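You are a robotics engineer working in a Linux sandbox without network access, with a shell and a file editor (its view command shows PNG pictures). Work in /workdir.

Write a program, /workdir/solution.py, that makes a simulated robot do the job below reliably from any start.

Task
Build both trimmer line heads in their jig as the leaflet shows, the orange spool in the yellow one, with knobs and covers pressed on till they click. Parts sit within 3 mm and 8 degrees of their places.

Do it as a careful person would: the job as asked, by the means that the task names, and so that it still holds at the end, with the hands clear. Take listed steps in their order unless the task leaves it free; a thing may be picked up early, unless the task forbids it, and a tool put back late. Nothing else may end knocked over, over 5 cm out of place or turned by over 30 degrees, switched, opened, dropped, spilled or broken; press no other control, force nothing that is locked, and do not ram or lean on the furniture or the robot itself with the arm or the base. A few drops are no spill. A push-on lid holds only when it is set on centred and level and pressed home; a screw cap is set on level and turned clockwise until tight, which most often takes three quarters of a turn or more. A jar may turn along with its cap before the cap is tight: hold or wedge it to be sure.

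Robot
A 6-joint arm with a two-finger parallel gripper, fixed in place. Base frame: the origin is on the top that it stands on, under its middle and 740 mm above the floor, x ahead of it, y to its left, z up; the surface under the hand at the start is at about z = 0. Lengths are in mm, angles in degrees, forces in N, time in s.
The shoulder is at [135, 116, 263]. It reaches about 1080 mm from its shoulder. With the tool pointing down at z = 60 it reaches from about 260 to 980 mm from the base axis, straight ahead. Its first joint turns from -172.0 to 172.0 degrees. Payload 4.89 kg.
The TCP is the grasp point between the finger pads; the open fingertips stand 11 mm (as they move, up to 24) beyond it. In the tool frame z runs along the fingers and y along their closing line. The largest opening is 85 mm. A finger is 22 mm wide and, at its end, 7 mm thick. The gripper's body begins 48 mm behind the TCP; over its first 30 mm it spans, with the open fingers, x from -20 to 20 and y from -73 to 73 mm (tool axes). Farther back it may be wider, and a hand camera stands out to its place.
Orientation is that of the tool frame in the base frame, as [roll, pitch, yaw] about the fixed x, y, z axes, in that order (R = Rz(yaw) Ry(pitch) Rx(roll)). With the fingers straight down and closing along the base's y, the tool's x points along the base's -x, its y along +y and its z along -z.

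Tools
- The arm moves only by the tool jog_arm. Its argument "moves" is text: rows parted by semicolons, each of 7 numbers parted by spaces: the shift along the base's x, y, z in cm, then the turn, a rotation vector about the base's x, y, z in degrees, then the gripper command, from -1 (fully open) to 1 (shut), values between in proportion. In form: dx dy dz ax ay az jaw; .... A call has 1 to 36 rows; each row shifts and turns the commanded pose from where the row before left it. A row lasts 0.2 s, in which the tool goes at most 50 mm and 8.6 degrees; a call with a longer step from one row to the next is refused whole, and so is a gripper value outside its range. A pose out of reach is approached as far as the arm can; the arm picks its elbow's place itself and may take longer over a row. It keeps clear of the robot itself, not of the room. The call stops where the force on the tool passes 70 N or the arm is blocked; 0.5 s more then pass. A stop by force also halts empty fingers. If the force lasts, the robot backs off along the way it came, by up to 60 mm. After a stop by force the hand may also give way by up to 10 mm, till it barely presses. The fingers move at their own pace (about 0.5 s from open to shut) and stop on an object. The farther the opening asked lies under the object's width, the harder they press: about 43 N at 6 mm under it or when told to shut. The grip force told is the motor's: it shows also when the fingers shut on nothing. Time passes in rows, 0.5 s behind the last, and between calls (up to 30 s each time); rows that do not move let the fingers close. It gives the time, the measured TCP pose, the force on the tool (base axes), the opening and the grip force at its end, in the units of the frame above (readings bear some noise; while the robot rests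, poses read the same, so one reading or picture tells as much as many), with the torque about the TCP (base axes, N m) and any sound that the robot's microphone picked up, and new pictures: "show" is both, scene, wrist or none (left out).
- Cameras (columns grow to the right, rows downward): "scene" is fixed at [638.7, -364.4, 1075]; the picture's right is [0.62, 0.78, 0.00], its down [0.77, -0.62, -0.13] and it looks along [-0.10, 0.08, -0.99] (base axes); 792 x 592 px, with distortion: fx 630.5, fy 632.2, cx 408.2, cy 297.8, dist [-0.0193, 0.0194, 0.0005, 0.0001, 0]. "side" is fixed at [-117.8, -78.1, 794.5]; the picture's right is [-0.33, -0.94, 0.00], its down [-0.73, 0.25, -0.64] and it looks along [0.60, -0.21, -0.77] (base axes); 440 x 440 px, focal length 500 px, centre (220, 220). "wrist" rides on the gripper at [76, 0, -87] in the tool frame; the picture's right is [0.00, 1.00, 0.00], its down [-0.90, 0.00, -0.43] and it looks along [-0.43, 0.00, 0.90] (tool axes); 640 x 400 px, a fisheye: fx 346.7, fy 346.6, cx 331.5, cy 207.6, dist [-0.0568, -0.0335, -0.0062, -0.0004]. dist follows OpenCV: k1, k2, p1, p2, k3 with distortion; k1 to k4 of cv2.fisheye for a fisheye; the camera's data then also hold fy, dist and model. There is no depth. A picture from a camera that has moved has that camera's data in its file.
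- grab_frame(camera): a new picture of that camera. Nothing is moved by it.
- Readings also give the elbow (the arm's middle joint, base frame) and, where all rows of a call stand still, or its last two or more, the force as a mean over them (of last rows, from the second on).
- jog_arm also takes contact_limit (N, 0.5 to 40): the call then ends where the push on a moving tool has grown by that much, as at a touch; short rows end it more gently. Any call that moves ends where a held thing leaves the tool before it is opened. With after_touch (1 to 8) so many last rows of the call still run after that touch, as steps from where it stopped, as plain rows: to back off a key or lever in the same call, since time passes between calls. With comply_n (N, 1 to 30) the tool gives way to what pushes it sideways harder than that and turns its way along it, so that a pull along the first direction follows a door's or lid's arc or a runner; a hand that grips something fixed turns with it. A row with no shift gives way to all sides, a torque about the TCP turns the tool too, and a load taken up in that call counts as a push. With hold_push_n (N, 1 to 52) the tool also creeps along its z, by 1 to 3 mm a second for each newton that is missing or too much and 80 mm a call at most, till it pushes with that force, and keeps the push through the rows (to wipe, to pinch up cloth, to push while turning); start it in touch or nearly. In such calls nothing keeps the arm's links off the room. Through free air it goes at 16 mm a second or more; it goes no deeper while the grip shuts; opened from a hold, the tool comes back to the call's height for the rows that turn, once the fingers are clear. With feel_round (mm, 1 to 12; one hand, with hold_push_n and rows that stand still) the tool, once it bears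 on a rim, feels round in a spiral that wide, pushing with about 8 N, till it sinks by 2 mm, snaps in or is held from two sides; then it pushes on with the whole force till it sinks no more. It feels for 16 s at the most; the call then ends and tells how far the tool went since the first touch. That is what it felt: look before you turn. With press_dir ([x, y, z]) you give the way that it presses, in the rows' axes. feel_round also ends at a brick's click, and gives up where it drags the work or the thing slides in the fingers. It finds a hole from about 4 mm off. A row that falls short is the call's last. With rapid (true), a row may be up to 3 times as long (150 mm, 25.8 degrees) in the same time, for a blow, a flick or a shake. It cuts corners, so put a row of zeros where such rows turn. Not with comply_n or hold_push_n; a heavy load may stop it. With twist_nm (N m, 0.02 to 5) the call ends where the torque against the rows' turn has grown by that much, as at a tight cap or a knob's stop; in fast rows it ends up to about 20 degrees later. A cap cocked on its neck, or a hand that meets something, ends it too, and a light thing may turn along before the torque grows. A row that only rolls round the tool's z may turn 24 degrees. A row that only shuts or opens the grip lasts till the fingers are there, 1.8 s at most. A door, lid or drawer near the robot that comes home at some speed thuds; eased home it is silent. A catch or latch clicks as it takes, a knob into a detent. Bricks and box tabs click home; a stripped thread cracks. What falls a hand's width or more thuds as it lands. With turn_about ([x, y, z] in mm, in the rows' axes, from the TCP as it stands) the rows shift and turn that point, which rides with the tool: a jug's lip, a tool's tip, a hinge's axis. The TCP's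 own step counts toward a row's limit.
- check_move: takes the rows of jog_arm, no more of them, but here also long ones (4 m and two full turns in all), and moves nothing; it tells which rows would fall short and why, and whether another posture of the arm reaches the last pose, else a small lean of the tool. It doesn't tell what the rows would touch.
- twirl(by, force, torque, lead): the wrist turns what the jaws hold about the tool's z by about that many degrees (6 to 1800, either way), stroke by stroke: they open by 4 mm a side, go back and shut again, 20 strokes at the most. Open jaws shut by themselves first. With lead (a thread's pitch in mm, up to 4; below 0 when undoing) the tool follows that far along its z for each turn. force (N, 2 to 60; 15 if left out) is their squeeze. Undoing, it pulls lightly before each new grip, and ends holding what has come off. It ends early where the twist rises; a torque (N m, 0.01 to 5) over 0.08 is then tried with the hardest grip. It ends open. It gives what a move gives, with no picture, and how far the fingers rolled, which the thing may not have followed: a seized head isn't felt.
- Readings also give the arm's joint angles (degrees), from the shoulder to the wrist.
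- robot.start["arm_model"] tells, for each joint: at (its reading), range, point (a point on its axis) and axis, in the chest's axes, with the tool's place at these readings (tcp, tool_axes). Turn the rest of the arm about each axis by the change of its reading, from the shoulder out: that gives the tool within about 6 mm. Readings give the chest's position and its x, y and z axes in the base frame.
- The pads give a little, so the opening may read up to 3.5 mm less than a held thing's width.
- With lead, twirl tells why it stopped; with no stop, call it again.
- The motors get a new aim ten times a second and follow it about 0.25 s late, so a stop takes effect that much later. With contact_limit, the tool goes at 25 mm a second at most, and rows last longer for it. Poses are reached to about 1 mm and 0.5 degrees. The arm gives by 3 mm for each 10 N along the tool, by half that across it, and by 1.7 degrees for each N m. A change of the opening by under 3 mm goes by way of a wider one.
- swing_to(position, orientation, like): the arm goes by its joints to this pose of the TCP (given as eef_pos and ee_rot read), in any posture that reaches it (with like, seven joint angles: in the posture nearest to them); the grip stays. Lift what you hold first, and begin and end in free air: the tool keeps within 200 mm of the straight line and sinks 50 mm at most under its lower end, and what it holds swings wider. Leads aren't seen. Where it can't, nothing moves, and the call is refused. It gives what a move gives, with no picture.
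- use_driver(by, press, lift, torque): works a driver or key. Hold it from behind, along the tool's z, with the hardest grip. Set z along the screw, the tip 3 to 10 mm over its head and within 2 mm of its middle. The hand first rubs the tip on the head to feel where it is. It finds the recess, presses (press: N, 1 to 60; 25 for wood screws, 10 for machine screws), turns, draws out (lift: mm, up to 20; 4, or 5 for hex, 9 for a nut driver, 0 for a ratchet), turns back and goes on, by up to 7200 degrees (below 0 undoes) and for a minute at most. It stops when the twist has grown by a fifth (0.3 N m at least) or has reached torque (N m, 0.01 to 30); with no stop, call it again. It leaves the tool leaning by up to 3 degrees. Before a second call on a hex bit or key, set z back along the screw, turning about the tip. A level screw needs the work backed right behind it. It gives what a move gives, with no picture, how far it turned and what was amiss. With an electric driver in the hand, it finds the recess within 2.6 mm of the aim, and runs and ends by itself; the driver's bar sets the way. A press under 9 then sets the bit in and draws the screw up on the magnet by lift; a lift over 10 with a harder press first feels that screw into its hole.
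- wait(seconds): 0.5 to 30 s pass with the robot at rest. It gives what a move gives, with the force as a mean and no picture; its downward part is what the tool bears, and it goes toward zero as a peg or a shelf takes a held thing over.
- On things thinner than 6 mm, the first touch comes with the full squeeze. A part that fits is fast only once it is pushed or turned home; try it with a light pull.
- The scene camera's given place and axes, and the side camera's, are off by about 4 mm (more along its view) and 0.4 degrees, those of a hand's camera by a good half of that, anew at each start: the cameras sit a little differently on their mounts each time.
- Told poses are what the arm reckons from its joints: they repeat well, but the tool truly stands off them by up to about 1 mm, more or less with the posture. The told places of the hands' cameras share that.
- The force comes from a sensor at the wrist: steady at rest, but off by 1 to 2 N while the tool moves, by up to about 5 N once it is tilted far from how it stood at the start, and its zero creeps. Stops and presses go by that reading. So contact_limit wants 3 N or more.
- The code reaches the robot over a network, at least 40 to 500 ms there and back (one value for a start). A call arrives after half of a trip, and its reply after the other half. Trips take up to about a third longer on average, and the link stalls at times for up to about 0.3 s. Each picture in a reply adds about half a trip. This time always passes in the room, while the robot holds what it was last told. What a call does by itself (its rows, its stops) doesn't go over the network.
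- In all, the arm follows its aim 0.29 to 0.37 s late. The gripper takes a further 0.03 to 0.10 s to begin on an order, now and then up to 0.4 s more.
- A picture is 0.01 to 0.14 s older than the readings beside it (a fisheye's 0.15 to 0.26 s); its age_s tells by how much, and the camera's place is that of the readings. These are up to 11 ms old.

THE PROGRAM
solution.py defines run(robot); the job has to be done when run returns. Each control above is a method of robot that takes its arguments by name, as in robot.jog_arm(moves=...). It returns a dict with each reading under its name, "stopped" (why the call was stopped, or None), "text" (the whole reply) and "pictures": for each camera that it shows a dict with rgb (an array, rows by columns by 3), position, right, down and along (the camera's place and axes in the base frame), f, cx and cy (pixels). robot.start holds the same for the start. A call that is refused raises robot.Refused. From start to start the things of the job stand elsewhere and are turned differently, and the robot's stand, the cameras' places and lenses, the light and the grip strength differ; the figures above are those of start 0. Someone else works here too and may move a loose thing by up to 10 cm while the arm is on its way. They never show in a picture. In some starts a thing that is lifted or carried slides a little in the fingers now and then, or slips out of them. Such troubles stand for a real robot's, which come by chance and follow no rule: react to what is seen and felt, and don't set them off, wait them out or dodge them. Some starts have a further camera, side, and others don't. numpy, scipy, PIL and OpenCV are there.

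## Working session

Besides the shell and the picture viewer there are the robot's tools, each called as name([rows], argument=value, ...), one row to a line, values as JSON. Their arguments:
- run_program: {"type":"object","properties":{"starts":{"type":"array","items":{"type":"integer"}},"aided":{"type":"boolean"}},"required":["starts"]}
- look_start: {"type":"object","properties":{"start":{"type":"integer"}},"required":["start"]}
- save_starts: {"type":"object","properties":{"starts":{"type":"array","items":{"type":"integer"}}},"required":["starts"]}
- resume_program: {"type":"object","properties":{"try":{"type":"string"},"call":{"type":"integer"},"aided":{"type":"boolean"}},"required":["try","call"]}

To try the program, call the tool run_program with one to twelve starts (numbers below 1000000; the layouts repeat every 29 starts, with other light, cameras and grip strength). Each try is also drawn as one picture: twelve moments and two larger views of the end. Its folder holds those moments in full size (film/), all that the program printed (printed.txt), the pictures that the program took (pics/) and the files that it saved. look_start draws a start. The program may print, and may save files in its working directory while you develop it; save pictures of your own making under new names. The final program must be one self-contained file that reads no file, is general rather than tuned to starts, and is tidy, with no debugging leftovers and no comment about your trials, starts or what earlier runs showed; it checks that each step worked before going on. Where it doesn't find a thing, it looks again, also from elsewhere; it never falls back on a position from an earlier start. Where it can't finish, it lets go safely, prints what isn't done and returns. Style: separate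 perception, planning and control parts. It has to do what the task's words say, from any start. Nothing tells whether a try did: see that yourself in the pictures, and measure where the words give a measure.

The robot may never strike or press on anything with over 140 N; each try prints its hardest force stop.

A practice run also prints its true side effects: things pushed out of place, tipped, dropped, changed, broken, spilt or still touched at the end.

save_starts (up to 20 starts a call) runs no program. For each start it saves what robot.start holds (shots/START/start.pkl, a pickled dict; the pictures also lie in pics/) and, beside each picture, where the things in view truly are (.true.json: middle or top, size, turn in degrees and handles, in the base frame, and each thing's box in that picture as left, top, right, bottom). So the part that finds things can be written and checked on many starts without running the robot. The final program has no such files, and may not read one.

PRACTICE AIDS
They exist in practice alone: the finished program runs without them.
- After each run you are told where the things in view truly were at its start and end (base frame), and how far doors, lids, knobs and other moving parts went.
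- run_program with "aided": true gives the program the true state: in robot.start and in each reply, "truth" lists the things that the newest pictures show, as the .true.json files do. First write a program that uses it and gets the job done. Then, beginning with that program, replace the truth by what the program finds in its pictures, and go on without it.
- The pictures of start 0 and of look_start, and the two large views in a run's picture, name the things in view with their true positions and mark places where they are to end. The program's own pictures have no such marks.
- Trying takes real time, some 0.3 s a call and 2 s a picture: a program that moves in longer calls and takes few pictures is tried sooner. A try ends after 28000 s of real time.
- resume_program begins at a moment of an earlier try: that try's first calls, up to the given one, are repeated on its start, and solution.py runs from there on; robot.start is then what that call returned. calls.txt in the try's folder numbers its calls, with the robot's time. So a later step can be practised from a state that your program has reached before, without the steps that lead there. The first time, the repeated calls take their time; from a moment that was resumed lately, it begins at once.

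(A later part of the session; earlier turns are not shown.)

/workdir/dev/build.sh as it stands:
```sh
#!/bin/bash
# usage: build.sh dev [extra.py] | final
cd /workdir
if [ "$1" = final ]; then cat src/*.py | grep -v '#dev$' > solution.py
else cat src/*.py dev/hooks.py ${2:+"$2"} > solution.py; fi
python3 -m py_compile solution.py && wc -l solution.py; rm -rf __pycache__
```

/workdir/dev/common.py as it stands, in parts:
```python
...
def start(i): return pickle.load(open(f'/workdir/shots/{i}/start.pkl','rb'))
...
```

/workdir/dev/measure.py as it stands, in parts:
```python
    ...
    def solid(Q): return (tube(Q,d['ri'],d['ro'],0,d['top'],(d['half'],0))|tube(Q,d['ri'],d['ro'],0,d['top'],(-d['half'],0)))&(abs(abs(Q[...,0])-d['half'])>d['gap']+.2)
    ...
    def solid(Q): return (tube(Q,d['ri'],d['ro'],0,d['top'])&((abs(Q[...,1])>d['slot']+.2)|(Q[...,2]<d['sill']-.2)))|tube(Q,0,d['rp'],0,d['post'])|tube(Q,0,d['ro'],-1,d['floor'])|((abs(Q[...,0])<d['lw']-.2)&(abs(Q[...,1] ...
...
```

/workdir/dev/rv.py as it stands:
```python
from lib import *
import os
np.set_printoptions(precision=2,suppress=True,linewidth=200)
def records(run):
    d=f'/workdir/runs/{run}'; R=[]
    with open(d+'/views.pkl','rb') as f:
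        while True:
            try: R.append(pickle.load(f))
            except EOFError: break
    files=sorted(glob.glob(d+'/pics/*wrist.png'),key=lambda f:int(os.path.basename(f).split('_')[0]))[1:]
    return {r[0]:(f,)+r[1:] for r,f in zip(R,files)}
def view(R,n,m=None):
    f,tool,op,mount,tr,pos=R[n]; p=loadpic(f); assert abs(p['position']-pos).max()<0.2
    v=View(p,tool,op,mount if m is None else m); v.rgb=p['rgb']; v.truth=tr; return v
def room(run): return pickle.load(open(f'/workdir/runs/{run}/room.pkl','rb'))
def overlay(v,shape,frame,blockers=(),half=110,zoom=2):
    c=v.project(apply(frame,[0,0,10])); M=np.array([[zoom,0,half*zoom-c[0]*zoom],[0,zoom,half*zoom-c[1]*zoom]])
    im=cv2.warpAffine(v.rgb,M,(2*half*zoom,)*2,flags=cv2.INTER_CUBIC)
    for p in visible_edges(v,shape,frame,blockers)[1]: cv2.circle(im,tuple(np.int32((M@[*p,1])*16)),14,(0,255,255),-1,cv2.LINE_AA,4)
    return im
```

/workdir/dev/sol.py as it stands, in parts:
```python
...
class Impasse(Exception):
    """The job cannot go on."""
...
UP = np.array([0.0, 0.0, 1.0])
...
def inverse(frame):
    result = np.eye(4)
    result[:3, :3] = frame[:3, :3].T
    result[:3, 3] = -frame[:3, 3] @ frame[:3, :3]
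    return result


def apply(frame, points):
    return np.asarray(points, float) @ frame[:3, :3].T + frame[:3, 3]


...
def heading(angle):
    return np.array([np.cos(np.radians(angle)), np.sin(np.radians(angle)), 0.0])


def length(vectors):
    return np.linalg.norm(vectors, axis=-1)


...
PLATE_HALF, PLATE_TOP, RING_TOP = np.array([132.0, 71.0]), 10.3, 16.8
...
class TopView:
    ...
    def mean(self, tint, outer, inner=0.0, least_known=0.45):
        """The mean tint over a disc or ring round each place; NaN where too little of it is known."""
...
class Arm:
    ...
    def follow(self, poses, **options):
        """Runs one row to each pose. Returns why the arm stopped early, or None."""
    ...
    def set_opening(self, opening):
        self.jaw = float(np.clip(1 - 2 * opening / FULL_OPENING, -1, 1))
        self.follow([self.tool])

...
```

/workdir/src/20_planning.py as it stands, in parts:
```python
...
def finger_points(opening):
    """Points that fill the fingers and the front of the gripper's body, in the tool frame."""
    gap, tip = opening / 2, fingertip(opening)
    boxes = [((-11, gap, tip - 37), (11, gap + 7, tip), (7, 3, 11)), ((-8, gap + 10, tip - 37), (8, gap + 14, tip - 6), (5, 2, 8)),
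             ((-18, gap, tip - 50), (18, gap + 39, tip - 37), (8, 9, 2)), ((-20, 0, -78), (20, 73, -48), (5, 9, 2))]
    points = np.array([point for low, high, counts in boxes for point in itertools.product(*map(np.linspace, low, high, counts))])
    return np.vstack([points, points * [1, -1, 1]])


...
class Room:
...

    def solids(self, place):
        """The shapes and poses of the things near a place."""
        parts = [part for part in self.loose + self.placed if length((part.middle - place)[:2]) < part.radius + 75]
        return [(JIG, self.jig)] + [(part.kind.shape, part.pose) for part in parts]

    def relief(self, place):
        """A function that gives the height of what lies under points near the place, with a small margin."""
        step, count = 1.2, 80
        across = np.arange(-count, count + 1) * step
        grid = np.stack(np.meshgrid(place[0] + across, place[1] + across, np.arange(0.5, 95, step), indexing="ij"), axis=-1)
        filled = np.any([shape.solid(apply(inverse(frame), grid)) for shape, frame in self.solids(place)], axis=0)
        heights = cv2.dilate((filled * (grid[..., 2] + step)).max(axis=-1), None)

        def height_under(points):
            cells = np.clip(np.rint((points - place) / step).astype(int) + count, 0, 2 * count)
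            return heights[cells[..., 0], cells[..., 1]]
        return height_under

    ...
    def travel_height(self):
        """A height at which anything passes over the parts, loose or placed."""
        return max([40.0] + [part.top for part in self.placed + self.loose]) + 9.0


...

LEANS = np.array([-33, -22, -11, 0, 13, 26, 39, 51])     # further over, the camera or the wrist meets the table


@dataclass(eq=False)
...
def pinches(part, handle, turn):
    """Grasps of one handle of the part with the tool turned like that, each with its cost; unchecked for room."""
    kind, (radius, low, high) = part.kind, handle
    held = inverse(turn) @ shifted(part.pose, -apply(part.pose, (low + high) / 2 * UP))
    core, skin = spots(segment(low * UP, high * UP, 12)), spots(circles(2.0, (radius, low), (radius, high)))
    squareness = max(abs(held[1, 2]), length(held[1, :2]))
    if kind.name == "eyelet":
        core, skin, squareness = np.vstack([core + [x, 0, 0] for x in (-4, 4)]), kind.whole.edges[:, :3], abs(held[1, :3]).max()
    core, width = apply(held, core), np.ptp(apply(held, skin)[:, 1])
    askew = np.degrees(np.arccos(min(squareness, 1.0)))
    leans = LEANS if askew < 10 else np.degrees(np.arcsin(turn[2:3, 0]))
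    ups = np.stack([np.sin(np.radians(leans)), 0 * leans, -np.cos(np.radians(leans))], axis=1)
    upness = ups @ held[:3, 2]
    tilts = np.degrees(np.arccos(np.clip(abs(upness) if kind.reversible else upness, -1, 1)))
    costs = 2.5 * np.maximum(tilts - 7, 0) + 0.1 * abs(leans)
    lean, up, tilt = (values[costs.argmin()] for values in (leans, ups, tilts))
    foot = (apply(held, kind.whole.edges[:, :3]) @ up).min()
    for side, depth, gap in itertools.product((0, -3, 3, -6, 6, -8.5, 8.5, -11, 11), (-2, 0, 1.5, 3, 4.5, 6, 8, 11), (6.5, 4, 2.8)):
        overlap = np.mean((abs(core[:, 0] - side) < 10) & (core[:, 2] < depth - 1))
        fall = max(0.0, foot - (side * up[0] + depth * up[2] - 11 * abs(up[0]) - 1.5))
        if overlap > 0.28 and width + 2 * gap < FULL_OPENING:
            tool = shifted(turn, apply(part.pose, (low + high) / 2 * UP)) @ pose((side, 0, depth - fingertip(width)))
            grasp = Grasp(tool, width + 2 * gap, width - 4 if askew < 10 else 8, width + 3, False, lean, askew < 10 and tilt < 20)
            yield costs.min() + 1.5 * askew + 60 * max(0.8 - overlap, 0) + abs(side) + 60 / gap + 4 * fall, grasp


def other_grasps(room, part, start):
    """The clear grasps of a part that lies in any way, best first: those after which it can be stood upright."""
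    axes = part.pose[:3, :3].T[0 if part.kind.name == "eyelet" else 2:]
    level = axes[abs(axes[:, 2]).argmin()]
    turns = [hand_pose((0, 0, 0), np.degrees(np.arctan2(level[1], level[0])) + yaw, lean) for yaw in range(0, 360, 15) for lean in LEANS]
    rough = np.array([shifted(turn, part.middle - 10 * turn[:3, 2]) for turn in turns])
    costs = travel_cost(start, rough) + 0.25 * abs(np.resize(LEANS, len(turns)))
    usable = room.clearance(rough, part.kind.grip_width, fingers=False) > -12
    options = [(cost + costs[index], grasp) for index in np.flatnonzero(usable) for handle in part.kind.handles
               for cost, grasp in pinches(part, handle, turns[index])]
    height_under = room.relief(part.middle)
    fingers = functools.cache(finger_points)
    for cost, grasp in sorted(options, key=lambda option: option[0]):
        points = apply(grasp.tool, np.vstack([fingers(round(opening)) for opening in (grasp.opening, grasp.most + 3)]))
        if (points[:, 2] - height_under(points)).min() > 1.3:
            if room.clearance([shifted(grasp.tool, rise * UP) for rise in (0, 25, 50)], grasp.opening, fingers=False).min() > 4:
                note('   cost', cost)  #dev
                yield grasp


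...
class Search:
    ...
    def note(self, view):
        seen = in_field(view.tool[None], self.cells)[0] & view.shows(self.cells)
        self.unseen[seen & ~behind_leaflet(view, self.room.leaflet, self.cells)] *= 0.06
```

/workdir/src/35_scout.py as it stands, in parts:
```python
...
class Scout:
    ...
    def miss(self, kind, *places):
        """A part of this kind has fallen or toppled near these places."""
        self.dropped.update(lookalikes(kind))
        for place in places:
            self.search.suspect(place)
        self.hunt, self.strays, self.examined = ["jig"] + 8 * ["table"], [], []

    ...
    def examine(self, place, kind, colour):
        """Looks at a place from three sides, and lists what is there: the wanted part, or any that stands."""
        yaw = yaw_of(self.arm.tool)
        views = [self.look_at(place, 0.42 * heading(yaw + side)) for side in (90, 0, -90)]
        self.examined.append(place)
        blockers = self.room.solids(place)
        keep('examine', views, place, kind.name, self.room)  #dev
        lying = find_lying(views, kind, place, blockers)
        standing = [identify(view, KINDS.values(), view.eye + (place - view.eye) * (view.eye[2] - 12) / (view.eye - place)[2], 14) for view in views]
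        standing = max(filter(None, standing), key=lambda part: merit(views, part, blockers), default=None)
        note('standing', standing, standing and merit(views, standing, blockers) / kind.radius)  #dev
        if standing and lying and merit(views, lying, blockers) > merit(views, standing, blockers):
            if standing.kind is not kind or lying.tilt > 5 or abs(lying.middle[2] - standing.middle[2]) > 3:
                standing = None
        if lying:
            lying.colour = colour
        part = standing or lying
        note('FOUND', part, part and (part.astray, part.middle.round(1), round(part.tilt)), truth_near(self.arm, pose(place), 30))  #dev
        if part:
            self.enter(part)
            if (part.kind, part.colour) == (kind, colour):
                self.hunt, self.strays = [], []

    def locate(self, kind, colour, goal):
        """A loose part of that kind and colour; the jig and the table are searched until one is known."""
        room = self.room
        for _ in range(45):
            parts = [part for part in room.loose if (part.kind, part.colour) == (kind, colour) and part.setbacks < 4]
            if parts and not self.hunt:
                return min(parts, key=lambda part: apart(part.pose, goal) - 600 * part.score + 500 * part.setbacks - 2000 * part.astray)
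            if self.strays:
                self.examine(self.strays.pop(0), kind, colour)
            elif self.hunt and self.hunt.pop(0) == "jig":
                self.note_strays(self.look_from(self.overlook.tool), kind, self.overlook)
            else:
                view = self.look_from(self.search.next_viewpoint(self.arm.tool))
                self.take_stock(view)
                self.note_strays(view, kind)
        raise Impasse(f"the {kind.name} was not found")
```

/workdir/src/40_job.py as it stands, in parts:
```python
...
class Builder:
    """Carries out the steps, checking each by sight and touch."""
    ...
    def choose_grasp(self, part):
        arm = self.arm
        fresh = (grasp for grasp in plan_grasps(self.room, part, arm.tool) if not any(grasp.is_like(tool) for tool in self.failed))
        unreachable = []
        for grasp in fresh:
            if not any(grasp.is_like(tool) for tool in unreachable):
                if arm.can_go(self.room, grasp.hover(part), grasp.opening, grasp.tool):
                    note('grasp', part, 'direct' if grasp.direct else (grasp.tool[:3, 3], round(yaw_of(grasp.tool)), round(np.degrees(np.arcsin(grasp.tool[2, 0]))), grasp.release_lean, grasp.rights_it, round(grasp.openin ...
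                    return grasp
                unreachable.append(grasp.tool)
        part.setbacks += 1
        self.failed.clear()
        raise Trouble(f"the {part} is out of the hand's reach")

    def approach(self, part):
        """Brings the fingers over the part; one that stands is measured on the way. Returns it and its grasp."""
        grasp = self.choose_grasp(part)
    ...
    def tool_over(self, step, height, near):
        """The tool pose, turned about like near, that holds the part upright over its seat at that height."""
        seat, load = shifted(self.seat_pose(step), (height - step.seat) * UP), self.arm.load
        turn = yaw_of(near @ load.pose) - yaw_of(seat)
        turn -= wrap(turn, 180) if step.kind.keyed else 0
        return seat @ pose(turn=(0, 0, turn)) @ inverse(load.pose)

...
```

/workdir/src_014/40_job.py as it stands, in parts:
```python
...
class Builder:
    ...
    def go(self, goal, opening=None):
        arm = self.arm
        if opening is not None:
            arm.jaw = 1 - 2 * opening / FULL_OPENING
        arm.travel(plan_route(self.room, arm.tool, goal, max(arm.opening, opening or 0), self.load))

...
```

```bash
cd /workdir && python3 - <<'E'
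p='src/20_planning.py'; s=open(p).read()
s=s.replace("((-8, gap + 10, tip - 37), (8, gap + 14, tip - 6), (5, 2, 8))","((-8, gap + 10, tip - 37), (8, gap + 12.5, tip - 6), (5, 2, 8))")
s=s.replace("""        step, count = 1.2, 80
        across = np.arange(-count, count + 1) * step
        grid = np.stack(np.meshgrid(place[0] + across, place[1] + across, np.arange(0.5, 95, step), indexing="ij"), axis=-1)
        filled = np.any([shape.solid(apply(inverse(frame), grid)) for shape, frame in self.solids(place)], axis=0)
        heights = cv2.dilate((filled * (grid[..., 2] + step)).max(axis=-1), None)
""","""        step, count = 0.7, 130
        across = np.arange(-count, count + 1) * step
        grid = np.stack(np.meshgrid(place[0] + across, place[1] + across, 0.0, indexing="ij"), axis=-1)[:, :, 0]
        heights = np.zeros(grid.shape[:2])
        for (shape, frame), z in itertools.product(self.solids(place), np.arange(0.5, 95, 1.2)):
            heights = np.maximum(heights, (z + 1.2) * shape.solid(apply(inverse(frame), grid + z * UP)))
        heights = cv2.dilate(heights, cv2.getStructuringElement(cv2.MORPH_ELLIPSE, (5, 5)))
""")
s=s.replace("for yaw in range(0, 360, 15) for lean in LEANS]","for yaw in np.arange(0, 360, 7.5) for lean in LEANS]")
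s=s.replace("(0, -3, 3, -6, 6, -8.5, 8.5, -11, 11), (-2, 0, 1.5, 3, 4.5, 6, 8, 11), (6.5, 4, 2.8))","(0, -3, 3, -6, 6, -8, 8, -9.5, 9.5, -12, 12), (-2, 0, 1.5, 3, 4.5, 6, 8, 11), (6.5, 4, 2.5))")
s=s.replace("for opening in (grasp.opening, grasp.most + 3)]","for opening in (grasp.opening, grasp.most + 2)]")
open(p,'w').write(s)
E
cd dev; time python3 t18.py 72 all | grep "cup\|found"
```

```text
found 65 of 72 max time 9
eyelet cup (0, 0, 0) 16 (0, np.float64(8.0), [-3.0, 0.0, -6.0], np.float64(20.7)) 4
eyelet cup (0, 0, 0) 16 (0, np.float64(5.0), [-3.0, 0.0, -6.0], np.float64(11.0)) 3
eyelet cup (0, 0, 0) 19 (0, np.float64(8.0), [6.0, 0.0, -6.0], np.float64(20.7)) 3
eyelet cup (0, 0, 0) 19 (0, np.float64(5.0), [-6.0, 0.0, -6.0], np.float64(20.7)) 3
eyelet cup (0, 0, 0) 19 (0, np.float64(5.0), [0.0, 0.0, -6.0], np.float64(11.0)) 3
eyelet cup (0, 0, 0) 21 (0, np.float64(5.0), [-6.0, 0.0, -6.0], np.float64(20.7)) 4
eyelet cup (0, 90, 0) 17 (-22, np.float64(13.0), [0.0, 0.0, 2.0], np.float64(17.5)) 4
eyelet cup (0, 90, 0) 18 (-22, np.float64(8.0), [0.0, 0.0, 0.0], np.float64(19.4)) 3
eyelet cup (0, 90, 0) 18 (-22, np.float64(13.0), [-3.0, 0.0, 2.0], np.float64(17.5)) 4
eyelet cup (0, 90, 0) 22 (13, np.float64(8.0), [8.0, -0.0, 2.0], np.float64(23.7)) 7
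eyelet cup (0, 90, 0) 22 (0, np.float64(8.0), [-6.0, 0.0, 2.0], np.float64(23.8)) 6
eyelet cup (0, 90, 0) 23 None 7
eyelet cup (0, 90, 0) 23 (0, np.float64(8.0), [-9.0, -0.0, 2.0], np.float64(22.8)) 6
eyelet cup (0, 90, 0) 23 (0, np.float64(8.0), [-8.0, 0.0, 2.0], np.float64(22.7)) 5
eyelet cup (0, 90, 0) 24 (-11, np.float64(5.0), [-8.0, 0.0, 2.0], np.float64(22.8)) 6
eyelet cup (0, 90, 0) 24 (-11, np.float64(13.0), [-6.0, 0.0, 2.0], np.float64(15.1)) 4
eyelet cup (0, 90, 0) 24 None 9
eyelet cup (0, 90, 0) 25 (13, np.float64(5.0), [8.0, -0.0, 2.0], np.float64(24.4)) 8
eyelet cup (0, 90, 0) 25 (-11, np.float64(5.0), [-8.0, 0.0, 2.0], np.float64(21.2)) 5
eyelet cup (0, 90, 0) 26 None 9
eyelet cup (90, 0, 0) 14 (0, np.float64(13.0), [0.0, 0.0, -2.0], np.float64(15.1)) 5
eyelet cup (90, 0, 0) 20 (-11, np.float64(8.0), [-6.0, 0.0, -3.0], np.float64(18.2)) 4
eyelet cup (90, 0, 0) 27 (-22, np.float64(5.0), [-6.0, 0.0, -2.0], np.float64(12.8)) 3
eyelet cup (90, 0, 0) 29 (0, np.float64(5.0), [-12.0, 0.0, -2.0], np.float64(17.0)) 7
spring cup (0, 0, 0) 15 (0, np.float64(13.0), [3.0, 0.0, -6.0], np.float64(18.6)) 4
spring cup (0, 0, 0) 20 (0, np.float64(8.0), [8.0, 0.0, -6.0], np.float64(18.6)) 3
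spring cup (0, 0, 0) 23 (0, np.float64(13.0), [9.0, 0.0, -6.0], np.float64(18.6)) 4
spring cup (0, 0, 0) 23 (0, np.float64(13.0), [10.0, 0.0, -6.0], np.float64(18.6)) 4
spring cup (0, 0, 0) 24 (0, np.float64(13.0), [-10.0, 0.0, -6.0], np.float64(18.6)) 3
spring cup (0, 0, 0) 24 (0, np.float64(8.0), [-8.0, 0.0, -6.0], np.float64(18.6)) 4
spring cup (0, 0, 0) 25 (0, np.float64(8.0), [8.0, 0.0, -6.0], np.float64(18.6)) 4
spring cup (0, 0, 0) 25 (0, np.float64(13.0), [10.0, 0.0, -6.0], np.float64(18.6)) 3
spring cup (0, 0, 0) 27 None 7
spring cup (0, 0, 0) 28 None 7
spring cup (0, 0, 0) 29 None 8
spring cup (0, 0, 0) 29 None 8
spring cup (0, 90, 0) 24 (-11, np.float64(8.0), [-8.0, 0.0, -1.0], np.float64(23.3)) 6
spring cup (0, 90, 0) 25 (-22, np.float64(8.0), [-10.0, 0.0, 0.0], np.float64(18.6)) 3
spring cup (0, 90, 0) 25 (-22, np.float64(8.0), [-10.0, 0.0, -0.0], np.float64(20.5)) 4
spring cup (0, 90, 0) 26 (-22, np.float64(5.0), [-8.0, 0.0, -0.0], np.float64(20.5)) 3
spring cup (0, 90, 0) 26 (-11, np.float64(8.0), [-10.0, 0.0, -2.0], np.float64(18.3)) 4
spring cup (0, 90, 0) 27 (0, np.float64(13.0), [10.0, 0.0, -2.0], np.float64(16.0)) 4
spring cup (0, 90, 0) 29 (-22, np.float64(8.0), [-10.0, 0.0, 0.0], np.float64(18.6)) 4
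spring cup (90, 0, 0) 15 (-22, np.float64(8.0), [0.0, 0.0, -3.0], np.float64(20.5)) 3
spring cup (90, 0, 0) 21 (-11, np.float64(8.0), [-6.0, 0.0, -2.0], np.float64(24.5)) 5
spring cup (90, 0, 0) 21 (-22, np.float64(8.0), [-3.0, 0.0, -2.0], np.float64(18.5)) 3
spring cup (90, 0, 0) 21 (-22, np.float64(8.0), [-6.0, 0.0, -2.0], np.float64(20.5)) 4
spring cup (90, 0, 0) 28 (-22, np.float64(5.0), [-10.0, 0.0, 0.0], np.float64(18.5)) 4
real	2m36.750s
user	4m43.043s
sys	0m26.349s
```

```bash
cd /workdir && python3 - <<'E'
p='src/20_planning.py'; s=open(p).read()
s=s.replace("""(0, -3, 3, -6, 6, -8, 8, -9.5, 9.5, -12, 12), (-2, 0, 1.5, 3, 4.5, 6, 8, 11), (6.5, 4, 2.5)):
        overlap = np.mean((abs(core[:, 0] - side) < 10) & (core[:, 2] < depth - 1))
""","""SIDE_STEPS, (-2, 0, 1.5, 3, 4.5, 6, 8, 11), (6.5, 4, 2.5)):
        overlap = np.mean((abs(core[:, :1] - side + [-3.5, 0, 3.5]) < 10) & (core[:, 2:] < depth - 1))
""")
s=s.replace("+ abs(side) + 60 / gap","+ side ** 2 / 6 + 50 / gap")
s=s.replace("""LEANS = np.array([-33, -22, -11, 0, 13, 26, 39, 51])     # further over, the camera or the wrist meets the table
""","""LEANS = np.array([-33, -22, -11, 0, 13, 26, 39, 51])     # further over, the camera or the wrist meets the table
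PAD_OFFSETS = (0, -3, 3, -6, 6, -8, 8, -9.5, 9.5, -11.5, 11.5, -13, 13)
""").replace("SIDE_STEPS","PAD_OFFSETS")
s=s.replace('''    def solids(self, place):
        """The shapes and poses of the things near a place."""
        parts = [part for part in self.loose + self.placed if length((part.middle - place)[:2]) < part.radius + 75]
''','''    def solids(self, place, loose=True):
        """The shapes and poses of the things near a place, with or without the loose ones."""
        parts = [part for part in self.placed + self.loose * loose if length((part.middle - place)[:2]) < part.radius + 75]
''')
s=s.replace("""        for (shape, frame), z in itertools.product(self.solids(place), np.arange(0.5, 95, 1.2)):
            heights = np.maximum(heights, (z + 1.2) * shape.solid(apply(inverse(frame), grid + z * UP)))
""","""        for shape, frame in self.solids(place):
            ground = apply(inverse(frame), grid)
            for z in np.arange(0.5, apply(frame, shape.edges[:, :3])[:, 2].max() + 25, 1.2):
                heights = np.maximum(heights, (z + 1.2) * shape.solid(ground + z * frame[2, :3]))
""")
open(p,'w').write(s)
p='src/35_scout.py'; s=open(p).read()
s=s.replace("blockers = self.room.solids(place)","blockers = self.room.solids(place, loose=False)")
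s=s.replace('raise Impasse(f"the {kind.name} was not found")','raise Impasse(f"no {kind.name} was found that the hand can take")')
open(p,'w').write(s)
p='src/40_job.py'; s=open(p).read()
s=s.replace("""        part.setbacks += 1
        self.failed.clear()
""","""        part.setbacks += 1
        self.failed.clear()
        if part.astray:
            self.room.loose.remove(part)
            self.scout.miss(part.kind, part.middle)
""")
open(p,'w').write(s)
E
cd dev; time python3 t18.py 48 all | grep "cup\|found" | sed 's/np.float64//g'
cat > inject2.py <<'E'

# practice only: lets go of the load near the rim of a head
_put_in = Builder.put_in
_INJ = dict(rng=None, count=0, last=None)
def _inject(self, step, wary):
    I, arm = _INJ, self.arm
    if I['rng'] is None: I['rng'] = np.random.default_rng(int(abs(arm.robot.start['eef_pos'][0]) * 10) + _SEED)
    rng = I['rng']
    if I['count'] < _MOST and I['last'] is not step and rng.random() < _CHANCE[step.kind.name]:
        I['count'] += 1; I['last'] = step
        tool = self.tool_over(step, max(step.mouth + 10, self.room.travel_height() - PLATE_TOP), arm.tool)
        at = self.heads[step.head][:3, 3] + rng.uniform(12, 45 + 0.6 * step.kind.radius) * heading(rng.uniform(0, 360))
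        tool[:2, 3] = at[:2]
        arm.go(self.room, tool)
        load, arm.load = arm.load, None
        arm.set_opening(arm.opening + 7); arm.follow([arm.tool] * 3)
        note('TRUTH injected', load, 'at', at.round())
        arm.load = load
        arm.set_opening(0)
    return _put_in(self, step, wary)
Builder.put_in = _inject
_SEED, _MOST = 0, 5
_CHANCE = dict(housing=0.15, eyelet=0.2, spring=0.45, spool=0.5, knob=0.5, cover=0.35)
E
cd ..; dev/build.sh dev dev/inject2.py
```

```text
found 43 of 48 max time 8
eyelet cup (0, 0, 0) 16 (0, (8.0), [-3.0, 0.0, -6.0], (20.7)) 3
eyelet cup (0, 0, 0) 19 (0, (8.0), [6.0, 0.0, -6.0], (20.7)) 3
eyelet cup (0, 0, 0) 19 (0, (5.0), [-6.0, 0.0, -6.0], (20.7)) 3
eyelet cup (0, 0, 0) 19 (0, (5.0), [0.0, 0.0, -6.0], (11.0)) 3
eyelet cup (0, 0, 0) 21 (0, (5.0), [-6.0, 0.0, -6.0], (19.4)) 3
eyelet cup (0, 90, 0) 17 (-22, (13.0), [0.0, 0.0, 2.0], (17.5)) 4
eyelet cup (0, 90, 0) 18 (-22, (8.0), [0.0, 0.0, 0.0], (19.4)) 3
eyelet cup (0, 90, 0) 23 None 8
eyelet cup (0, 90, 0) 24 (-11, (5.0), [-8.0, 0.0, 2.0], (22.8)) 6
eyelet cup (0, 90, 0) 24 (0, (8.0), [-6.0, 0.0, 2.0], (15.1)) 4
eyelet cup (0, 90, 0) 24 None 7
eyelet cup (0, 90, 0) 25 (13, (5.0), [8.0, -0.0, 2.0], (24.4)) 7
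eyelet cup (0, 90, 0) 25 (-11, (5.0), [-8.0, 0.0, 2.0], (21.2)) 4
eyelet cup (90, 0, 0) 20 (-11, (8.0), [-6.0, 0.0, -3.0], (18.2)) 5
eyelet cup (90, 0, 0) 27 (-22, (5.0), [-6.0, 0.0, -2.0], (12.8)) 3
eyelet cup (90, 0, 0) 29 (0, (5.0), [-12.0, 0.0, -2.0], (17.0)) 7
spring cup (0, 0, 0) 15 (0, (13.0), [3.0, 0.0, -6.0], (18.6)) 3
spring cup (0, 0, 0) 20 (0, (5.0), [6.0, 0.0, -6.0], (18.6)) 3
spring cup (0, 0, 0) 23 (0, (8.0), [6.0, 0.0, -6.0], (18.6)) 3
spring cup (0, 0, 0) 24 (0, (13.0), [-10.0, 0.0, -6.0], (18.6)) 4
spring cup (0, 0, 0) 25 (0, (8.0), [8.0, 0.0, -6.0], (18.6)) 4
spring cup (0, 0, 0) 25 (0, (5.0), [6.0, 0.0, -6.0], (18.6)) 3
spring cup (0, 0, 0) 27 None 8
spring cup (0, 0, 0) 28 None 7
spring cup (0, 0, 0) 29 None 7
spring cup (0, 90, 0) 25 (-22, (8.0), [-10.0, 0.0, 0.0], (18.6)) 3
spring cup (0, 90, 0) 25 (-22, (8.0), [-10.0, 0.0, -0.0], (20.5)) 3
spring cup (0, 90, 0) 26 (-22, (5.0), [-8.0, 0.0, -0.0], (20.5)) 4
spring cup (0, 90, 0) 27 (13, (5.0), [6.0, 0.0, -2.0], (16.0)) 4
spring cup (90, 0, 0) 15 (-22, (8.0), [0.0, 0.0, -3.0], (20.5)) 3
spring cup (90, 0, 0) 21 (0, (5.0), [-6.0, -0.0, -2.0], (24.5)) 6
spring cup (90, 0, 0) 21 (-22, (8.0), [-3.0, 0.0, -2.0], (18.5)) 3
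1880 solution.py
real	1m35.431s
user	3m6.771s
sys	0m0.494s
```

```bash
cd /workdir && sed -i 's/if overlap > 0.28 and/if overlap > 0.21 and/' src/20_planning.py && cd dev && python3 t18.py 48 | sed 's/np.float64//g'; cd ..; dev/build.sh dev dev/inject2.py
```

```text
found 47 of 48 max time 8
eyelet cup (0, 90, 0) 24 None 8
1880 solution.py
```

run_program(starts=[30,31,33,35,36,38,40,44], aided=true)

```text
start 30: the program ran to its end; ended at 1055 s after 601 calls; force stops 0; side effects: none; picture: runs/019_start30/film.png
truly, at the start (base frame, mm): line eyelet middle [851.0, -398.0, 8.0], turned 63.0 degrees; line eyelet middle [605.0, -443.0, 8.0], turned 179.0 degrees; yellow housing middle [681.0, -136.0, 17.0], turned -15.0 degrees; coil spring middle [722.0, -403.0, 8.0], turned 22.0 degrees; orange line spool middle [774.0, -282.0, 20.0], turned -83.0 degrees; line eyelet middle [162.0, -350.0, 8.0], turned -65.0 degrees; line eyelet middle [346.0, -352.0, 8.0], turned 152.0 degrees; red housing middle [373.0, -151.0, 17.0], turned -154.0 degrees; coil spring middle [369.0, -258.0, 8.0], turned -71.0 degrees; green line spool middle [272.0, -370.0, 20.0], turned 108.0 degrees; bump knob middle [861.0, -501.0, 12.0], turned 47.0 degrees; yellow cover middle [516.0, -120.0, 10.0], turned -128.0 degrees; bump knob middle [255.0, -540.0, 12.0], turned 172.0 degrees; red cover middle [464.0, -429.0, 10.0], turned 116.0 degrees
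truly, at the end (base frame, mm): line eyelet middle [443.0, -301.0, 31.0], turned 0.0 degrees; line eyelet middle [658.0, -300.0, 31.0], turned -180.0 degrees; yellow housing middle [619.0, -300.0, 27.0], turned 0.0 degrees; coil spring middle [619.0, -300.0, 22.0], turned 176.0 degrees; orange line spool middle [619.0, -300.0, 38.0], turned -74.0 degrees; line eyelet middle [522.0, -300.0, 31.0], turned 0.0 degrees; line eyelet middle [580.0, -299.0, 31.0], turned -180.0 degrees; red housing middle [482.0, -300.0, 27.0], turned -180.0 degrees; coil spring middle [482.0, -300.0, 22.0], turned -127.0 degrees; green line spool middle [482.0, -300.0, 38.0], turned 153.0 degrees; bump knob middle [619.0, -300.0, 56.0], turned -67.0 degrees; yellow cover middle [619.0, -300.0, 49.0], turned -170.0 degrees; bump knob middle [482.0, -300.0, 56.0], turned 142.0 degrees; red cover middle [482.0, -300.0, 49.0], turned 34.0 degrees; line head leaflet middle [537.0, -604.0, 133.0], turned -180.0 degrees
Trying again with the eyelet of the yellow head: the eyelet has slipped out.
Trying again with the spring of the yellow head: the spring does not sit in the fingers as it did.
Trying again with the spring of the yellow head: the spring has slipped out.
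Trying again with the spring of the red head: the spring has slipped out.
Trying again with the orange spool of the yellow head: the orange spool has slipped out.
Trying again with the green spool of the red head: the green spool has slipped out.
Trying again with the red cover of the red head: the red cover has slipped out.
Both heads are built.

start 31: the program ran to its end; ended at 1014 s after 598 calls; force stops 3, the hardest at 70 N; side effects: none; picture: runs/019_start31/film.png
truly, at the start (base frame, mm): line eyelet middle [869.0, -376.0, 8.0], turned 93.0 degrees; line eyelet middle [772.0, -319.0, 8.0], turned 115.0 degrees; yellow housing middle [484.0, -176.0, 17.0], turned 84.0 degrees; coil spring middle [877.0, -205.0, 8.0], turned 9.0 degrees; orange line spool middle [766.0, -413.0, 20.0], turned 12.0 degrees; line eyelet middle [321.0, -228.0, 8.0], turned -56.0 degrees; line eyelet middle [366.0, -213.0, 8.0], turned 16.0 degrees; red housing middle [219.0, -145.0, 17.0], turned -87.0 degrees; coil spring middle [320.0, -269.0, 8.0], turned 115.0 degrees; green line spool middle [352.0, -357.0, 20.0], turned -152.0 degrees; bump knob middle [516.0, -423.0, 12.0], turned 114.0 degrees; yellow cover middle [620.0, -443.0, 10.0], turned -174.0 degrees; bump knob middle [367.0, -472.0, 12.0], turned 161.0 degrees; red cover middle [220.0, -457.0, 10.0], turned 170.0 degrees
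truly, at the end (base frame, mm): line eyelet middle [444.0, -300.0, 31.0], turned 179.0 degrees; line eyelet middle [657.0, -299.0, 31.0], turned 179.0 degrees; yellow housing middle [618.0, -300.0, 27.0], turned 0.0 degrees; coil spring middle [587.0, -180.0, 8.0], turned -107.0 degrees; orange line spool middle [766.0, -413.0, 20.0], turned 12.0 degrees; line eyelet middle [522.0, -300.0, 31.0], turned -180.0 degrees; line eyelet middle [579.0, -300.0, 31.0], turned 0.0 degrees; red housing middle [483.0, -300.0, 27.0], turned 0.0 degrees; coil spring middle [608.0, -174.0, 9.0], turned 93.0 degrees; green line spool middle [455.0, -180.0, 20.0], turned -153.0 degrees; bump knob middle [516.0, -423.0, 12.0], turned 114.0 degrees; yellow cover middle [620.0, -443.0, 10.0], turned -174.0 degrees; bump knob middle [367.0, -472.0, 12.0], turned 161.0 degrees; red cover middle [220.0, -457.0, 10.0], turned 170.0 degrees; line head leaflet middle [562.0, -617.0, 133.0], turned -180.0 degrees
Trying again with the eyelet of the red head: the eyelet has slipped out.
Trying again with the eyelet of the red head: the eyelet has slipped out.
Trying again with the spring of the yellow head: the spring has slipped out.
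Trying again with the spring of the yellow head: the arm stopped on its way: stopped in row 1: the force on the tool passed its limit at 70 N (the readings are from after the stop); the commanded pose is now the measured one.
Trying again with the spring of the yellow head: the arm stopped on its way: stopped in row 7: the force on the tool passed its limit at 70 N (the readings are from after the stop); the commanded pose is now the measured one.
Trying again with the spring of the yellow head: the arm stopped on its way: stopped in row 6: the force on the tool passed its limit at 70 N (the readings are from after the stop); the commanded pose is now the measured one.
Trying again with the spring of the yellow head: the spring is not where it was seen.
Trying again with the spring of the yellow head: the spring does not sit in the fingers as it did.
Trying again with the spring of the yellow head: it does not go into its seat.
Trying again with the spring of the yellow head: it does not go into its seat.
Trying again with the spring of the yellow head: it does not go into its seat.
Trying again with the spring of the yellow head: the spring has slipped out.
Trying again with the spring of the yellow head: the spring is out of the hand's reach.
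Trying again with the spring of the yellow head: the spring does not sit in the fingers as it did.
Stopped: the spring of the yellow head took too many tries.
Not done: spring of the yellow head; spring of the red head; orange spool of the yellow head; green spool of the red head; knob of the yellow head; knob of the red head; yellow cover of the yellow head; red cover of the red head.

start 33: the program ran to its end; ended at 790 s after 487 calls; force stops 0; side effects: none; picture: runs/019_start33/film.png
truly, at the start (base frame, mm): line eyelet middle [125.0, -586.0, 8.0], turned 167.0 degrees; line eyelet middle [31.0, -475.0, 8.0], turned 172.0 degrees; yellow housing middle [324.0, -182.0, 17.0], turned -81.0 degrees; coil spring middle [356.0, -487.0, 8.0], turned 91.0 degrees; orange line spool middle [127.0, -240.0, 20.0], turned 17.0 degrees; line eyelet middle [232.0, -683.0, 8.0], turned -9.0 degrees; line eyelet middle [254.0, -736.0, 8.0], turned -10.0 degrees; red housing middle [427.0, -832.0, 17.0], turned 67.0 degrees; coil spring middle [172.0, -685.0, 8.0], turned -107.0 degrees; green line spool middle [135.0, -791.0, 20.0], turned 135.0 degrees; bump knob middle [455.0, -217.0, 12.0], turned 144.0 degrees; yellow cover middle [352.0, -319.0, 10.0], turned 60.0 degrees; bump knob middle [388.0, -710.0, 12.0], turned -64.0 degrees; red cover middle [391.0, -585.0, 10.0], turned -81.0 degrees
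truly, at the end (base frame, mm): line eyelet middle [250.0, -393.0, 31.0], turned 90.0 degrees; line eyelet middle [249.0, -607.0, 31.0], turned 90.0 degrees; yellow housing middle [250.0, -432.0, 27.0], turned -90.0 degrees; coil spring middle [250.0, -432.0, 22.0], turned -179.0 degrees; orange line spool middle [250.0, -432.0, 38.0], turned 31.0 degrees; line eyelet middle [250.0, -471.0, 31.0], turned -90.0 degrees; line eyelet middle [250.0, -528.0, 31.0], turned -90.0 degrees; red housing middle [250.0, -567.0, 27.0], turned 90.0 degrees; coil spring middle [250.0, -567.0, 22.0], turned 19.0 degrees; green line spool middle [249.0, -568.0, 38.0], turned 8.0 degrees; bump knob middle [250.0, -432.0, 56.0], turned 143.0 degrees; yellow cover middle [250.0, -432.0, 49.0], turned -47.0 degrees; bump knob middle [249.0, -568.0, 56.0], turned -90.0 degrees; red cover middle [250.0, -567.0, 49.0], turned -172.0 degrees; line head leaflet middle [566.0, -514.0, 133.0], turned -88.0 degrees
Trying again with the spring of the red head: the spring has slipped out.
Trying again with the knob of the red head: the knob has slipped out.
Both heads are built.

start 35: the program ran to its end; ended at 920 s after 558 calls; force stops 0; side effects: none; picture: runs/019_start35/film.png
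truly, at the start (base frame, mm): line eyelet middle [802.0, -472.0, 8.0], turned -143.0 degrees; line eyelet middle [655.0, -285.0, 8.0], turned -87.0 degrees; yellow housing middle [540.0, -144.0, 17.0], turned -106.0 degrees; coil spring middle [656.0, -391.0, 8.0], turned -24.0 degrees; orange line spool middle [726.0, -342.0, 20.0], turned -34.0 degrees; line eyelet middle [181.0, -518.0, 8.0], turned 30.0 degrees; line eyelet middle [166.0, -428.0, 8.0], turned -114.0 degrees; red housing middle [126.0, -300.0, 17.0], turned 19.0 degrees; coil spring middle [274.0, -306.0, 8.0], turned -140.0 degrees; green line spool middle [368.0, -79.0, 20.0], turned 21.0 degrees; bump knob middle [707.0, -485.0, 12.0], turned 81.0 degrees; yellow cover middle [486.0, -423.0, 10.0], turned 26.0 degrees; bump knob middle [252.0, -426.0, 12.0], turned 96.0 degrees; red cover middle [347.0, -449.0, 10.0], turned -179.0 degrees; line head leaflet middle [450.0, -604.0, 133.0], turned -180.0 degrees
truly, at the end (base frame, mm): line eyelet middle [343.0, -300.0, 31.0], turned 180.0 degrees; line eyelet middle [558.0, -300.0, 31.0], turned 0.0 degrees; yellow housing middle [518.0, -300.0, 27.0], turned 180.0 degrees; coil spring middle [519.0, -300.0, 22.0], turned 168.0 degrees; orange line spool middle [519.0, -300.0, 38.0], turned -123.0 degrees; line eyelet middle [422.0, -300.0, 31.0], turned 0.0 degrees; line eyelet middle [479.0, -300.0, 31.0], turned 179.0 degrees; red housing middle [382.0, -300.0, 27.0], turned 0.0 degrees; coil spring middle [383.0, -300.0, 22.0], turned -141.0 degrees; green line spool middle [382.0, -300.0, 38.0], turned -65.0 degrees; bump knob middle [519.0, -300.0, 56.0], turned -11.0 degrees; yellow cover middle [518.0, -300.0, 49.0], turned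 107.0 degrees; bump knob middle [382.0, -300.0, 56.0], turned 127.0 degrees; red cover middle [382.0, -300.0, 49.0], turned 93.0 degrees; line head leaflet middle [450.0, -604.0, 133.0], turned -180.0 degrees
Trying again with the yellow housing of the yellow head: the yellow housing has slipped out.
Trying again with the eyelet of the red head: the eyelet does not sit in the fingers as it did.
Trying again with the spring of the yellow head: the spring has slipped out.
Trying again with the orange spool of the yellow head: the orange spool does not sit in the fingers as it did.
Trying again with the orange spool of the yellow head: the orange spool has slipped out.
Trying again with the green spool of the red head: the green spool is not where it was seen.
Trying again with the knob of the yellow head: the knob has slipped out.
Both heads are built.

start 36: the program ran to its end; ended at 945 s after 593 calls; force stops 0; side effects: none; picture: runs/019_start36/film.png
truly, at the start (base frame, mm): line eyelet middle [346.0, -288.0, 8.0], turned 80.0 degrees; line eyelet middle [260.0, -331.0, 8.0], turned 121.0 degrees; yellow housing middle [56.0, -470.0, 17.0], turned 63.0 degrees; coil spring middle [316.0, -347.0, 8.0], turned -1.0 degrees; orange line spool middle [23.0, -327.0, 20.0], turned 37.0 degrees; line eyelet middle [55.0, -595.0, 8.0], turned 76.0 degrees; line eyelet middle [286.0, -809.0, 8.0], turned 178.0 degrees; red housing middle [165.0, -914.0, 17.0], turned -103.0 degrees; coil spring middle [414.0, -740.0, 8.0], turned -125.0 degrees; green line spool middle [287.0, -748.0, 20.0], turned 180.0 degrees; bump knob middle [194.0, -298.0, 12.0], turned 111.0 degrees; yellow cover middle [368.0, -435.0, 10.0], turned -10.0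 degrees; bump knob middle [179.0, -764.0, 12.0], turned -62.0 degrees; red cover middle [378.0, -631.0, 10.0], turned 70.0 degrees
truly, at the end (base frame, mm): line eyelet middle [250.0, -471.0, 31.0], turned 90.0 degrees; line eyelet middle [250.0, -393.0, 31.0], turned 90.0 degrees; yellow housing middle [250.0, -432.0, 27.0], turned 90.0 degrees; coil spring middle [251.0, -432.0, 22.0], turned 157.0 degrees; orange line spool middle [250.0, -432.0, 38.0], turned 29.0 degrees; line eyelet middle [250.0, -530.0, 31.0], turned 90.0 degrees; line eyelet middle [250.0, -608.0, 31.0], turned 90.0 degrees; red housing middle [250.0, -569.0, 27.0], turned -90.0 degrees; coil spring middle [250.0, -569.0, 22.0], turned -81.0 degrees; green line spool middle [250.0, -569.0, 38.0], turned -130.0 degrees; bump knob middle [250.0, -432.0, 56.0], turned -100.0 degrees; yellow cover middle [250.0, -432.0, 49.0], turned -107.0 degrees; bump knob middle [250.0, -569.0, 56.0], turned 26.0 degrees; red cover middle [250.0, -569.0, 49.0], turned 161.0 degrees; line head leaflet middle [568.0, -496.0, 133.0], turned -92.0 degrees
Trying again with the eyelet of the red head: the eyelet has slipped out.
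Trying again with the spring of the yellow head: the spring has slipped out.
Trying again with the orange spool of the yellow head: the orange spool has slipped out.
Trying again with the green spool of the red head: the green spool is not where it was seen.
Trying again with the green spool of the red head: the green spool has slipped out.
Trying again with the knob of the yellow head: the knob has slipped out.
Both heads are built.

start 38: the program ran to its end; ended at 1044 s after 610 calls; force stops 0; side effects: none; picture: runs/019_start38/film.png
truly, at the start (base frame, mm): line eyelet middle [160.0, -352.0, 8.0], turned -37.0 degrees; line eyelet middle [202.0, -377.0, 8.0], turned -172.0 degrees; yellow housing middle [351.0, -48.0, 17.0], turned 66.0 degrees; coil spring middle [461.0, -127.0, 8.0], turned 132.0 degrees; orange line spool middle [445.0, -479.0, 20.0], turned 98.0 degrees; line eyelet middle [369.0, -643.0, 8.0], turned -127.0 degrees; line eyelet middle [428.0, -567.0, 8.0], turned -125.0 degrees; red housing middle [272.0, -683.0, 17.0], turned -67.0 degrees; coil spring middle [181.0, -594.0, 8.0], turned -10.0 degrees; green line spool middle [82.0, -691.0, 20.0], turned -29.0 degrees; bump knob middle [210.0, -178.0, 12.0], turned 145.0 degrees; yellow cover middle [455.0, -339.0, 10.0], turned -82.0 degrees; bump knob middle [482.0, -616.0, 12.0], turned 15.0 degrees; red cover middle [529.0, -771.0, 10.0], turned 138.0 degrees
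truly, at the end (base frame, mm): line eyelet middle [300.0, -421.0, 31.0], turned -88.0 degrees; line eyelet middle [300.0, -342.0, 31.0], turned -90.0 degrees; yellow housing middle [300.0, -381.0, 27.0], turned 90.0 degrees; orange line spool middle [300.0, -381.0, 38.0], turned 8.0 degrees; line eyelet middle [300.0, -557.0, 31.0], turned -90.0 degrees; line eyelet middle [300.0, -479.0, 31.0], turned -89.0 degrees; red housing middle [300.0, -518.0, 27.0], turned -90.0 degrees; coil spring middle [300.0, -381.0, 22.0], turned 124.0 degrees; green line spool middle [300.0, -518.0, 38.0], turned 129.0 degrees; bump knob middle [300.0, -381.0, 56.0], turned -171.0 degrees; yellow cover middle [300.0, -381.0, 49.0], turned 46.0 degrees; bump knob middle [300.0, -518.0, 56.0], turned -101.0 degrees; red cover middle [300.0, -518.0, 49.0], turned -132.0 degrees; line head leaflet middle [624.0, -400.0, 133.0], turned -92.0 degrees
Trying again with the eyelet of the yellow head: the eyelet does not sit in the fingers as it did.
Trying again with the spring of the yellow head: the spring has slipped out.
Trying again with the spring of the red head: the spring has moved.
Trying again with the spring of the red head: the spring has slipped out.
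Trying again with the spring of the red head: the spring has slipped out.
Trying again with the green spool of the red head: the green spool has slipped out.
Trying again with the knob of the red head: the knob has slipped out.
Trying again with the yellow cover of the yellow head: the yellow cover has slipped out.
Both heads are built.

start 40: the program ran to its end; ended at 1385 s after 667 calls; force stops 0; side effects: none; picture: runs/019_start40/film.png
truly, at the start (base frame, mm): line eyelet middle [320.0, -143.0, 8.0], turned 33.0 degrees; line eyelet middle [170.0, -384.0, 8.0], turned -157.0 degrees; yellow housing middle [253.0, -248.0, 17.0], turned -85.0 degrees; coil spring middle [339.0, -234.0, 8.0], turned 14.0 degrees; orange line spool middle [241.0, -108.0, 20.0], turned -114.0 degrees; line eyelet middle [275.0, -794.0, 8.0], turned 29.0 degrees; line eyelet middle [264.0, -629.0, 8.0], turned -22.0 degrees; red housing middle [133.0, -557.0, 17.0], turned 87.0 degrees; coil spring middle [312.0, -704.0, 8.0], turned 113.0 degrees; green line spool middle [403.0, -861.0, 20.0], turned -30.0 degrees; bump knob middle [435.0, -273.0, 12.0], turned -75.0 degrees; yellow cover middle [440.0, -150.0, 10.0], turned 83.0 degrees; bump knob middle [168.0, -718.0, 12.0], turned 8.0 degrees; red cover middle [451.0, -545.0, 10.0], turned -90.0 degrees
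truly, at the end (base frame, mm): line eyelet middle [300.0, -478.0, 31.0], turned 90.0 degrees; line eyelet middle [301.0, -343.0, 31.0], turned -90.0 degrees; yellow housing middle [300.0, -382.0, 27.0], turned -91.0 degrees; coil spring middle [300.0, -382.0, 22.0], turned 103.0 degrees; orange line spool middle [300.0, -382.0, 38.0], turned -45.0 degrees; line eyelet middle [300.0, -557.0, 31.0], turned 90.0 degrees; line eyelet middle [300.0, -422.0, 31.0], turned -90.0 degrees; red housing middle [300.0, -518.0, 27.0], turned 90.0 degrees; coil spring middle [300.0, -518.0, 22.0], turned 57.0 degrees; green line spool middle [300.0, -518.0, 38.0], turned -139.0 degrees; bump knob middle [300.0, -382.0, 56.0], turned 11.0 degrees; yellow cover middle [300.0, -382.0, 49.0], turned 78.0 degrees; bump knob middle [300.0, -518.0, 56.0], turned -128.0 degrees; red cover middle [300.0, -518.0, 49.0], turned -46.0 degrees; line head leaflet middle [607.0, -490.0, 133.0], turned -89.0 degrees
Trying again with the yellow housing of the yellow head: the yellow housing does not sit in the fingers as it did.
Trying again with the yellow housing of the yellow head: the yellow housing has slipped out.
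Trying again with the eyelet of the red head: the eyelet has slipped out.
Trying again with the spring of the red head: the spring has slipped out.
Trying again with the spring of the red head: the spring has slipped out.
Trying again with the spring of the red head: the spring does not sit in the fingers as it did.
Trying again with the green spool of the red head: the green spool has slipped out.
Trying again with the knob of the yellow head: the knob has slipped out.
Both heads are built.

start 44: the program ran to its end; ended at 902 s after 557 calls; force stops 0; side effects: none; picture: runs/019_start44/film.png
truly, at the start (base frame, mm): line eyelet middle [503.0, -106.0, 8.0], turned -163.0 degrees; line eyelet middle [848.0, -232.0, 8.0], turned 5.0 degrees; yellow housing middle [738.0, -203.0, 17.0], turned -117.0 degrees; coil spring middle [544.0, -374.0, 8.0], turned -72.0 degrees; orange line spool middle [709.0, -356.0, 20.0], turned 45.0 degrees; line eyelet middle [251.0, -313.0, 8.0], turned -134.0 degrees; line eyelet middle [299.0, -412.0, 8.0], turned -176.0 degrees; red housing middle [354.0, -112.0, 17.0], turned 119.0 degrees; coil spring middle [448.0, -110.0, 8.0], turned -78.0 degrees; green line spool middle [239.0, -486.0, 20.0], turned 150.0 degrees; bump knob middle [874.0, -279.0, 12.0], turned -176.0 degrees; yellow cover middle [596.0, -99.0, 10.0], turned 103.0 degrees; bump knob middle [211.0, -368.0, 12.0], turned -60.0 degrees; red cover middle [402.0, -391.0, 10.0], turned -96.0 degrees
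truly, at the end (base frame, mm): line eyelet middle [606.0, -249.0, 31.0], turned 179.0 degrees; line eyelet middle [393.0, -250.0, 31.0], turned 0.0 degrees; yellow housing middle [567.0, -250.0, 27.0], turned 180.0 degrees; coil spring middle [567.0, -250.0, 22.0], turned -104.0 degrees; orange line spool middle [567.0, -250.0, 38.0], turned -6.0 degrees; line eyelet middle [528.0, -249.0, 31.0], turned 0.0 degrees; line eyelet middle [472.0, -251.0, 31.0], turned 180.0 degrees; red housing middle [432.0, -250.0, 27.0], turned 180.0 degrees; coil spring middle [432.0, -250.0, 22.0], turned -120.0 degrees; green line spool middle [432.0, -250.0, 38.0], turned 143.0 degrees; bump knob middle [567.0, -250.0, 56.0], turned -176.0 degrees; yellow cover middle [567.0, -250.0, 49.0], turned -145.0 degrees; bump knob middle [432.0, -250.0, 56.0], turned -106.0 degrees; red cover middle [432.0, -250.0, 49.0], turned -142.0 degrees; line head leaflet middle [530.0, -559.0, 133.0], turned 179.0 degrees
Trying again with the eyelet of the yellow head: the eyelet has slipped out.
Trying again with the eyelet of the red head: the eyelet has slipped out.
Trying again with the spring of the yellow head: the spring does not sit in the fingers as it did.
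Trying again with the spring of the red head: the spring has slipped out.
Trying again with the yellow cover of the yellow head: the yellow cover has slipped out.
Both heads are built.
```

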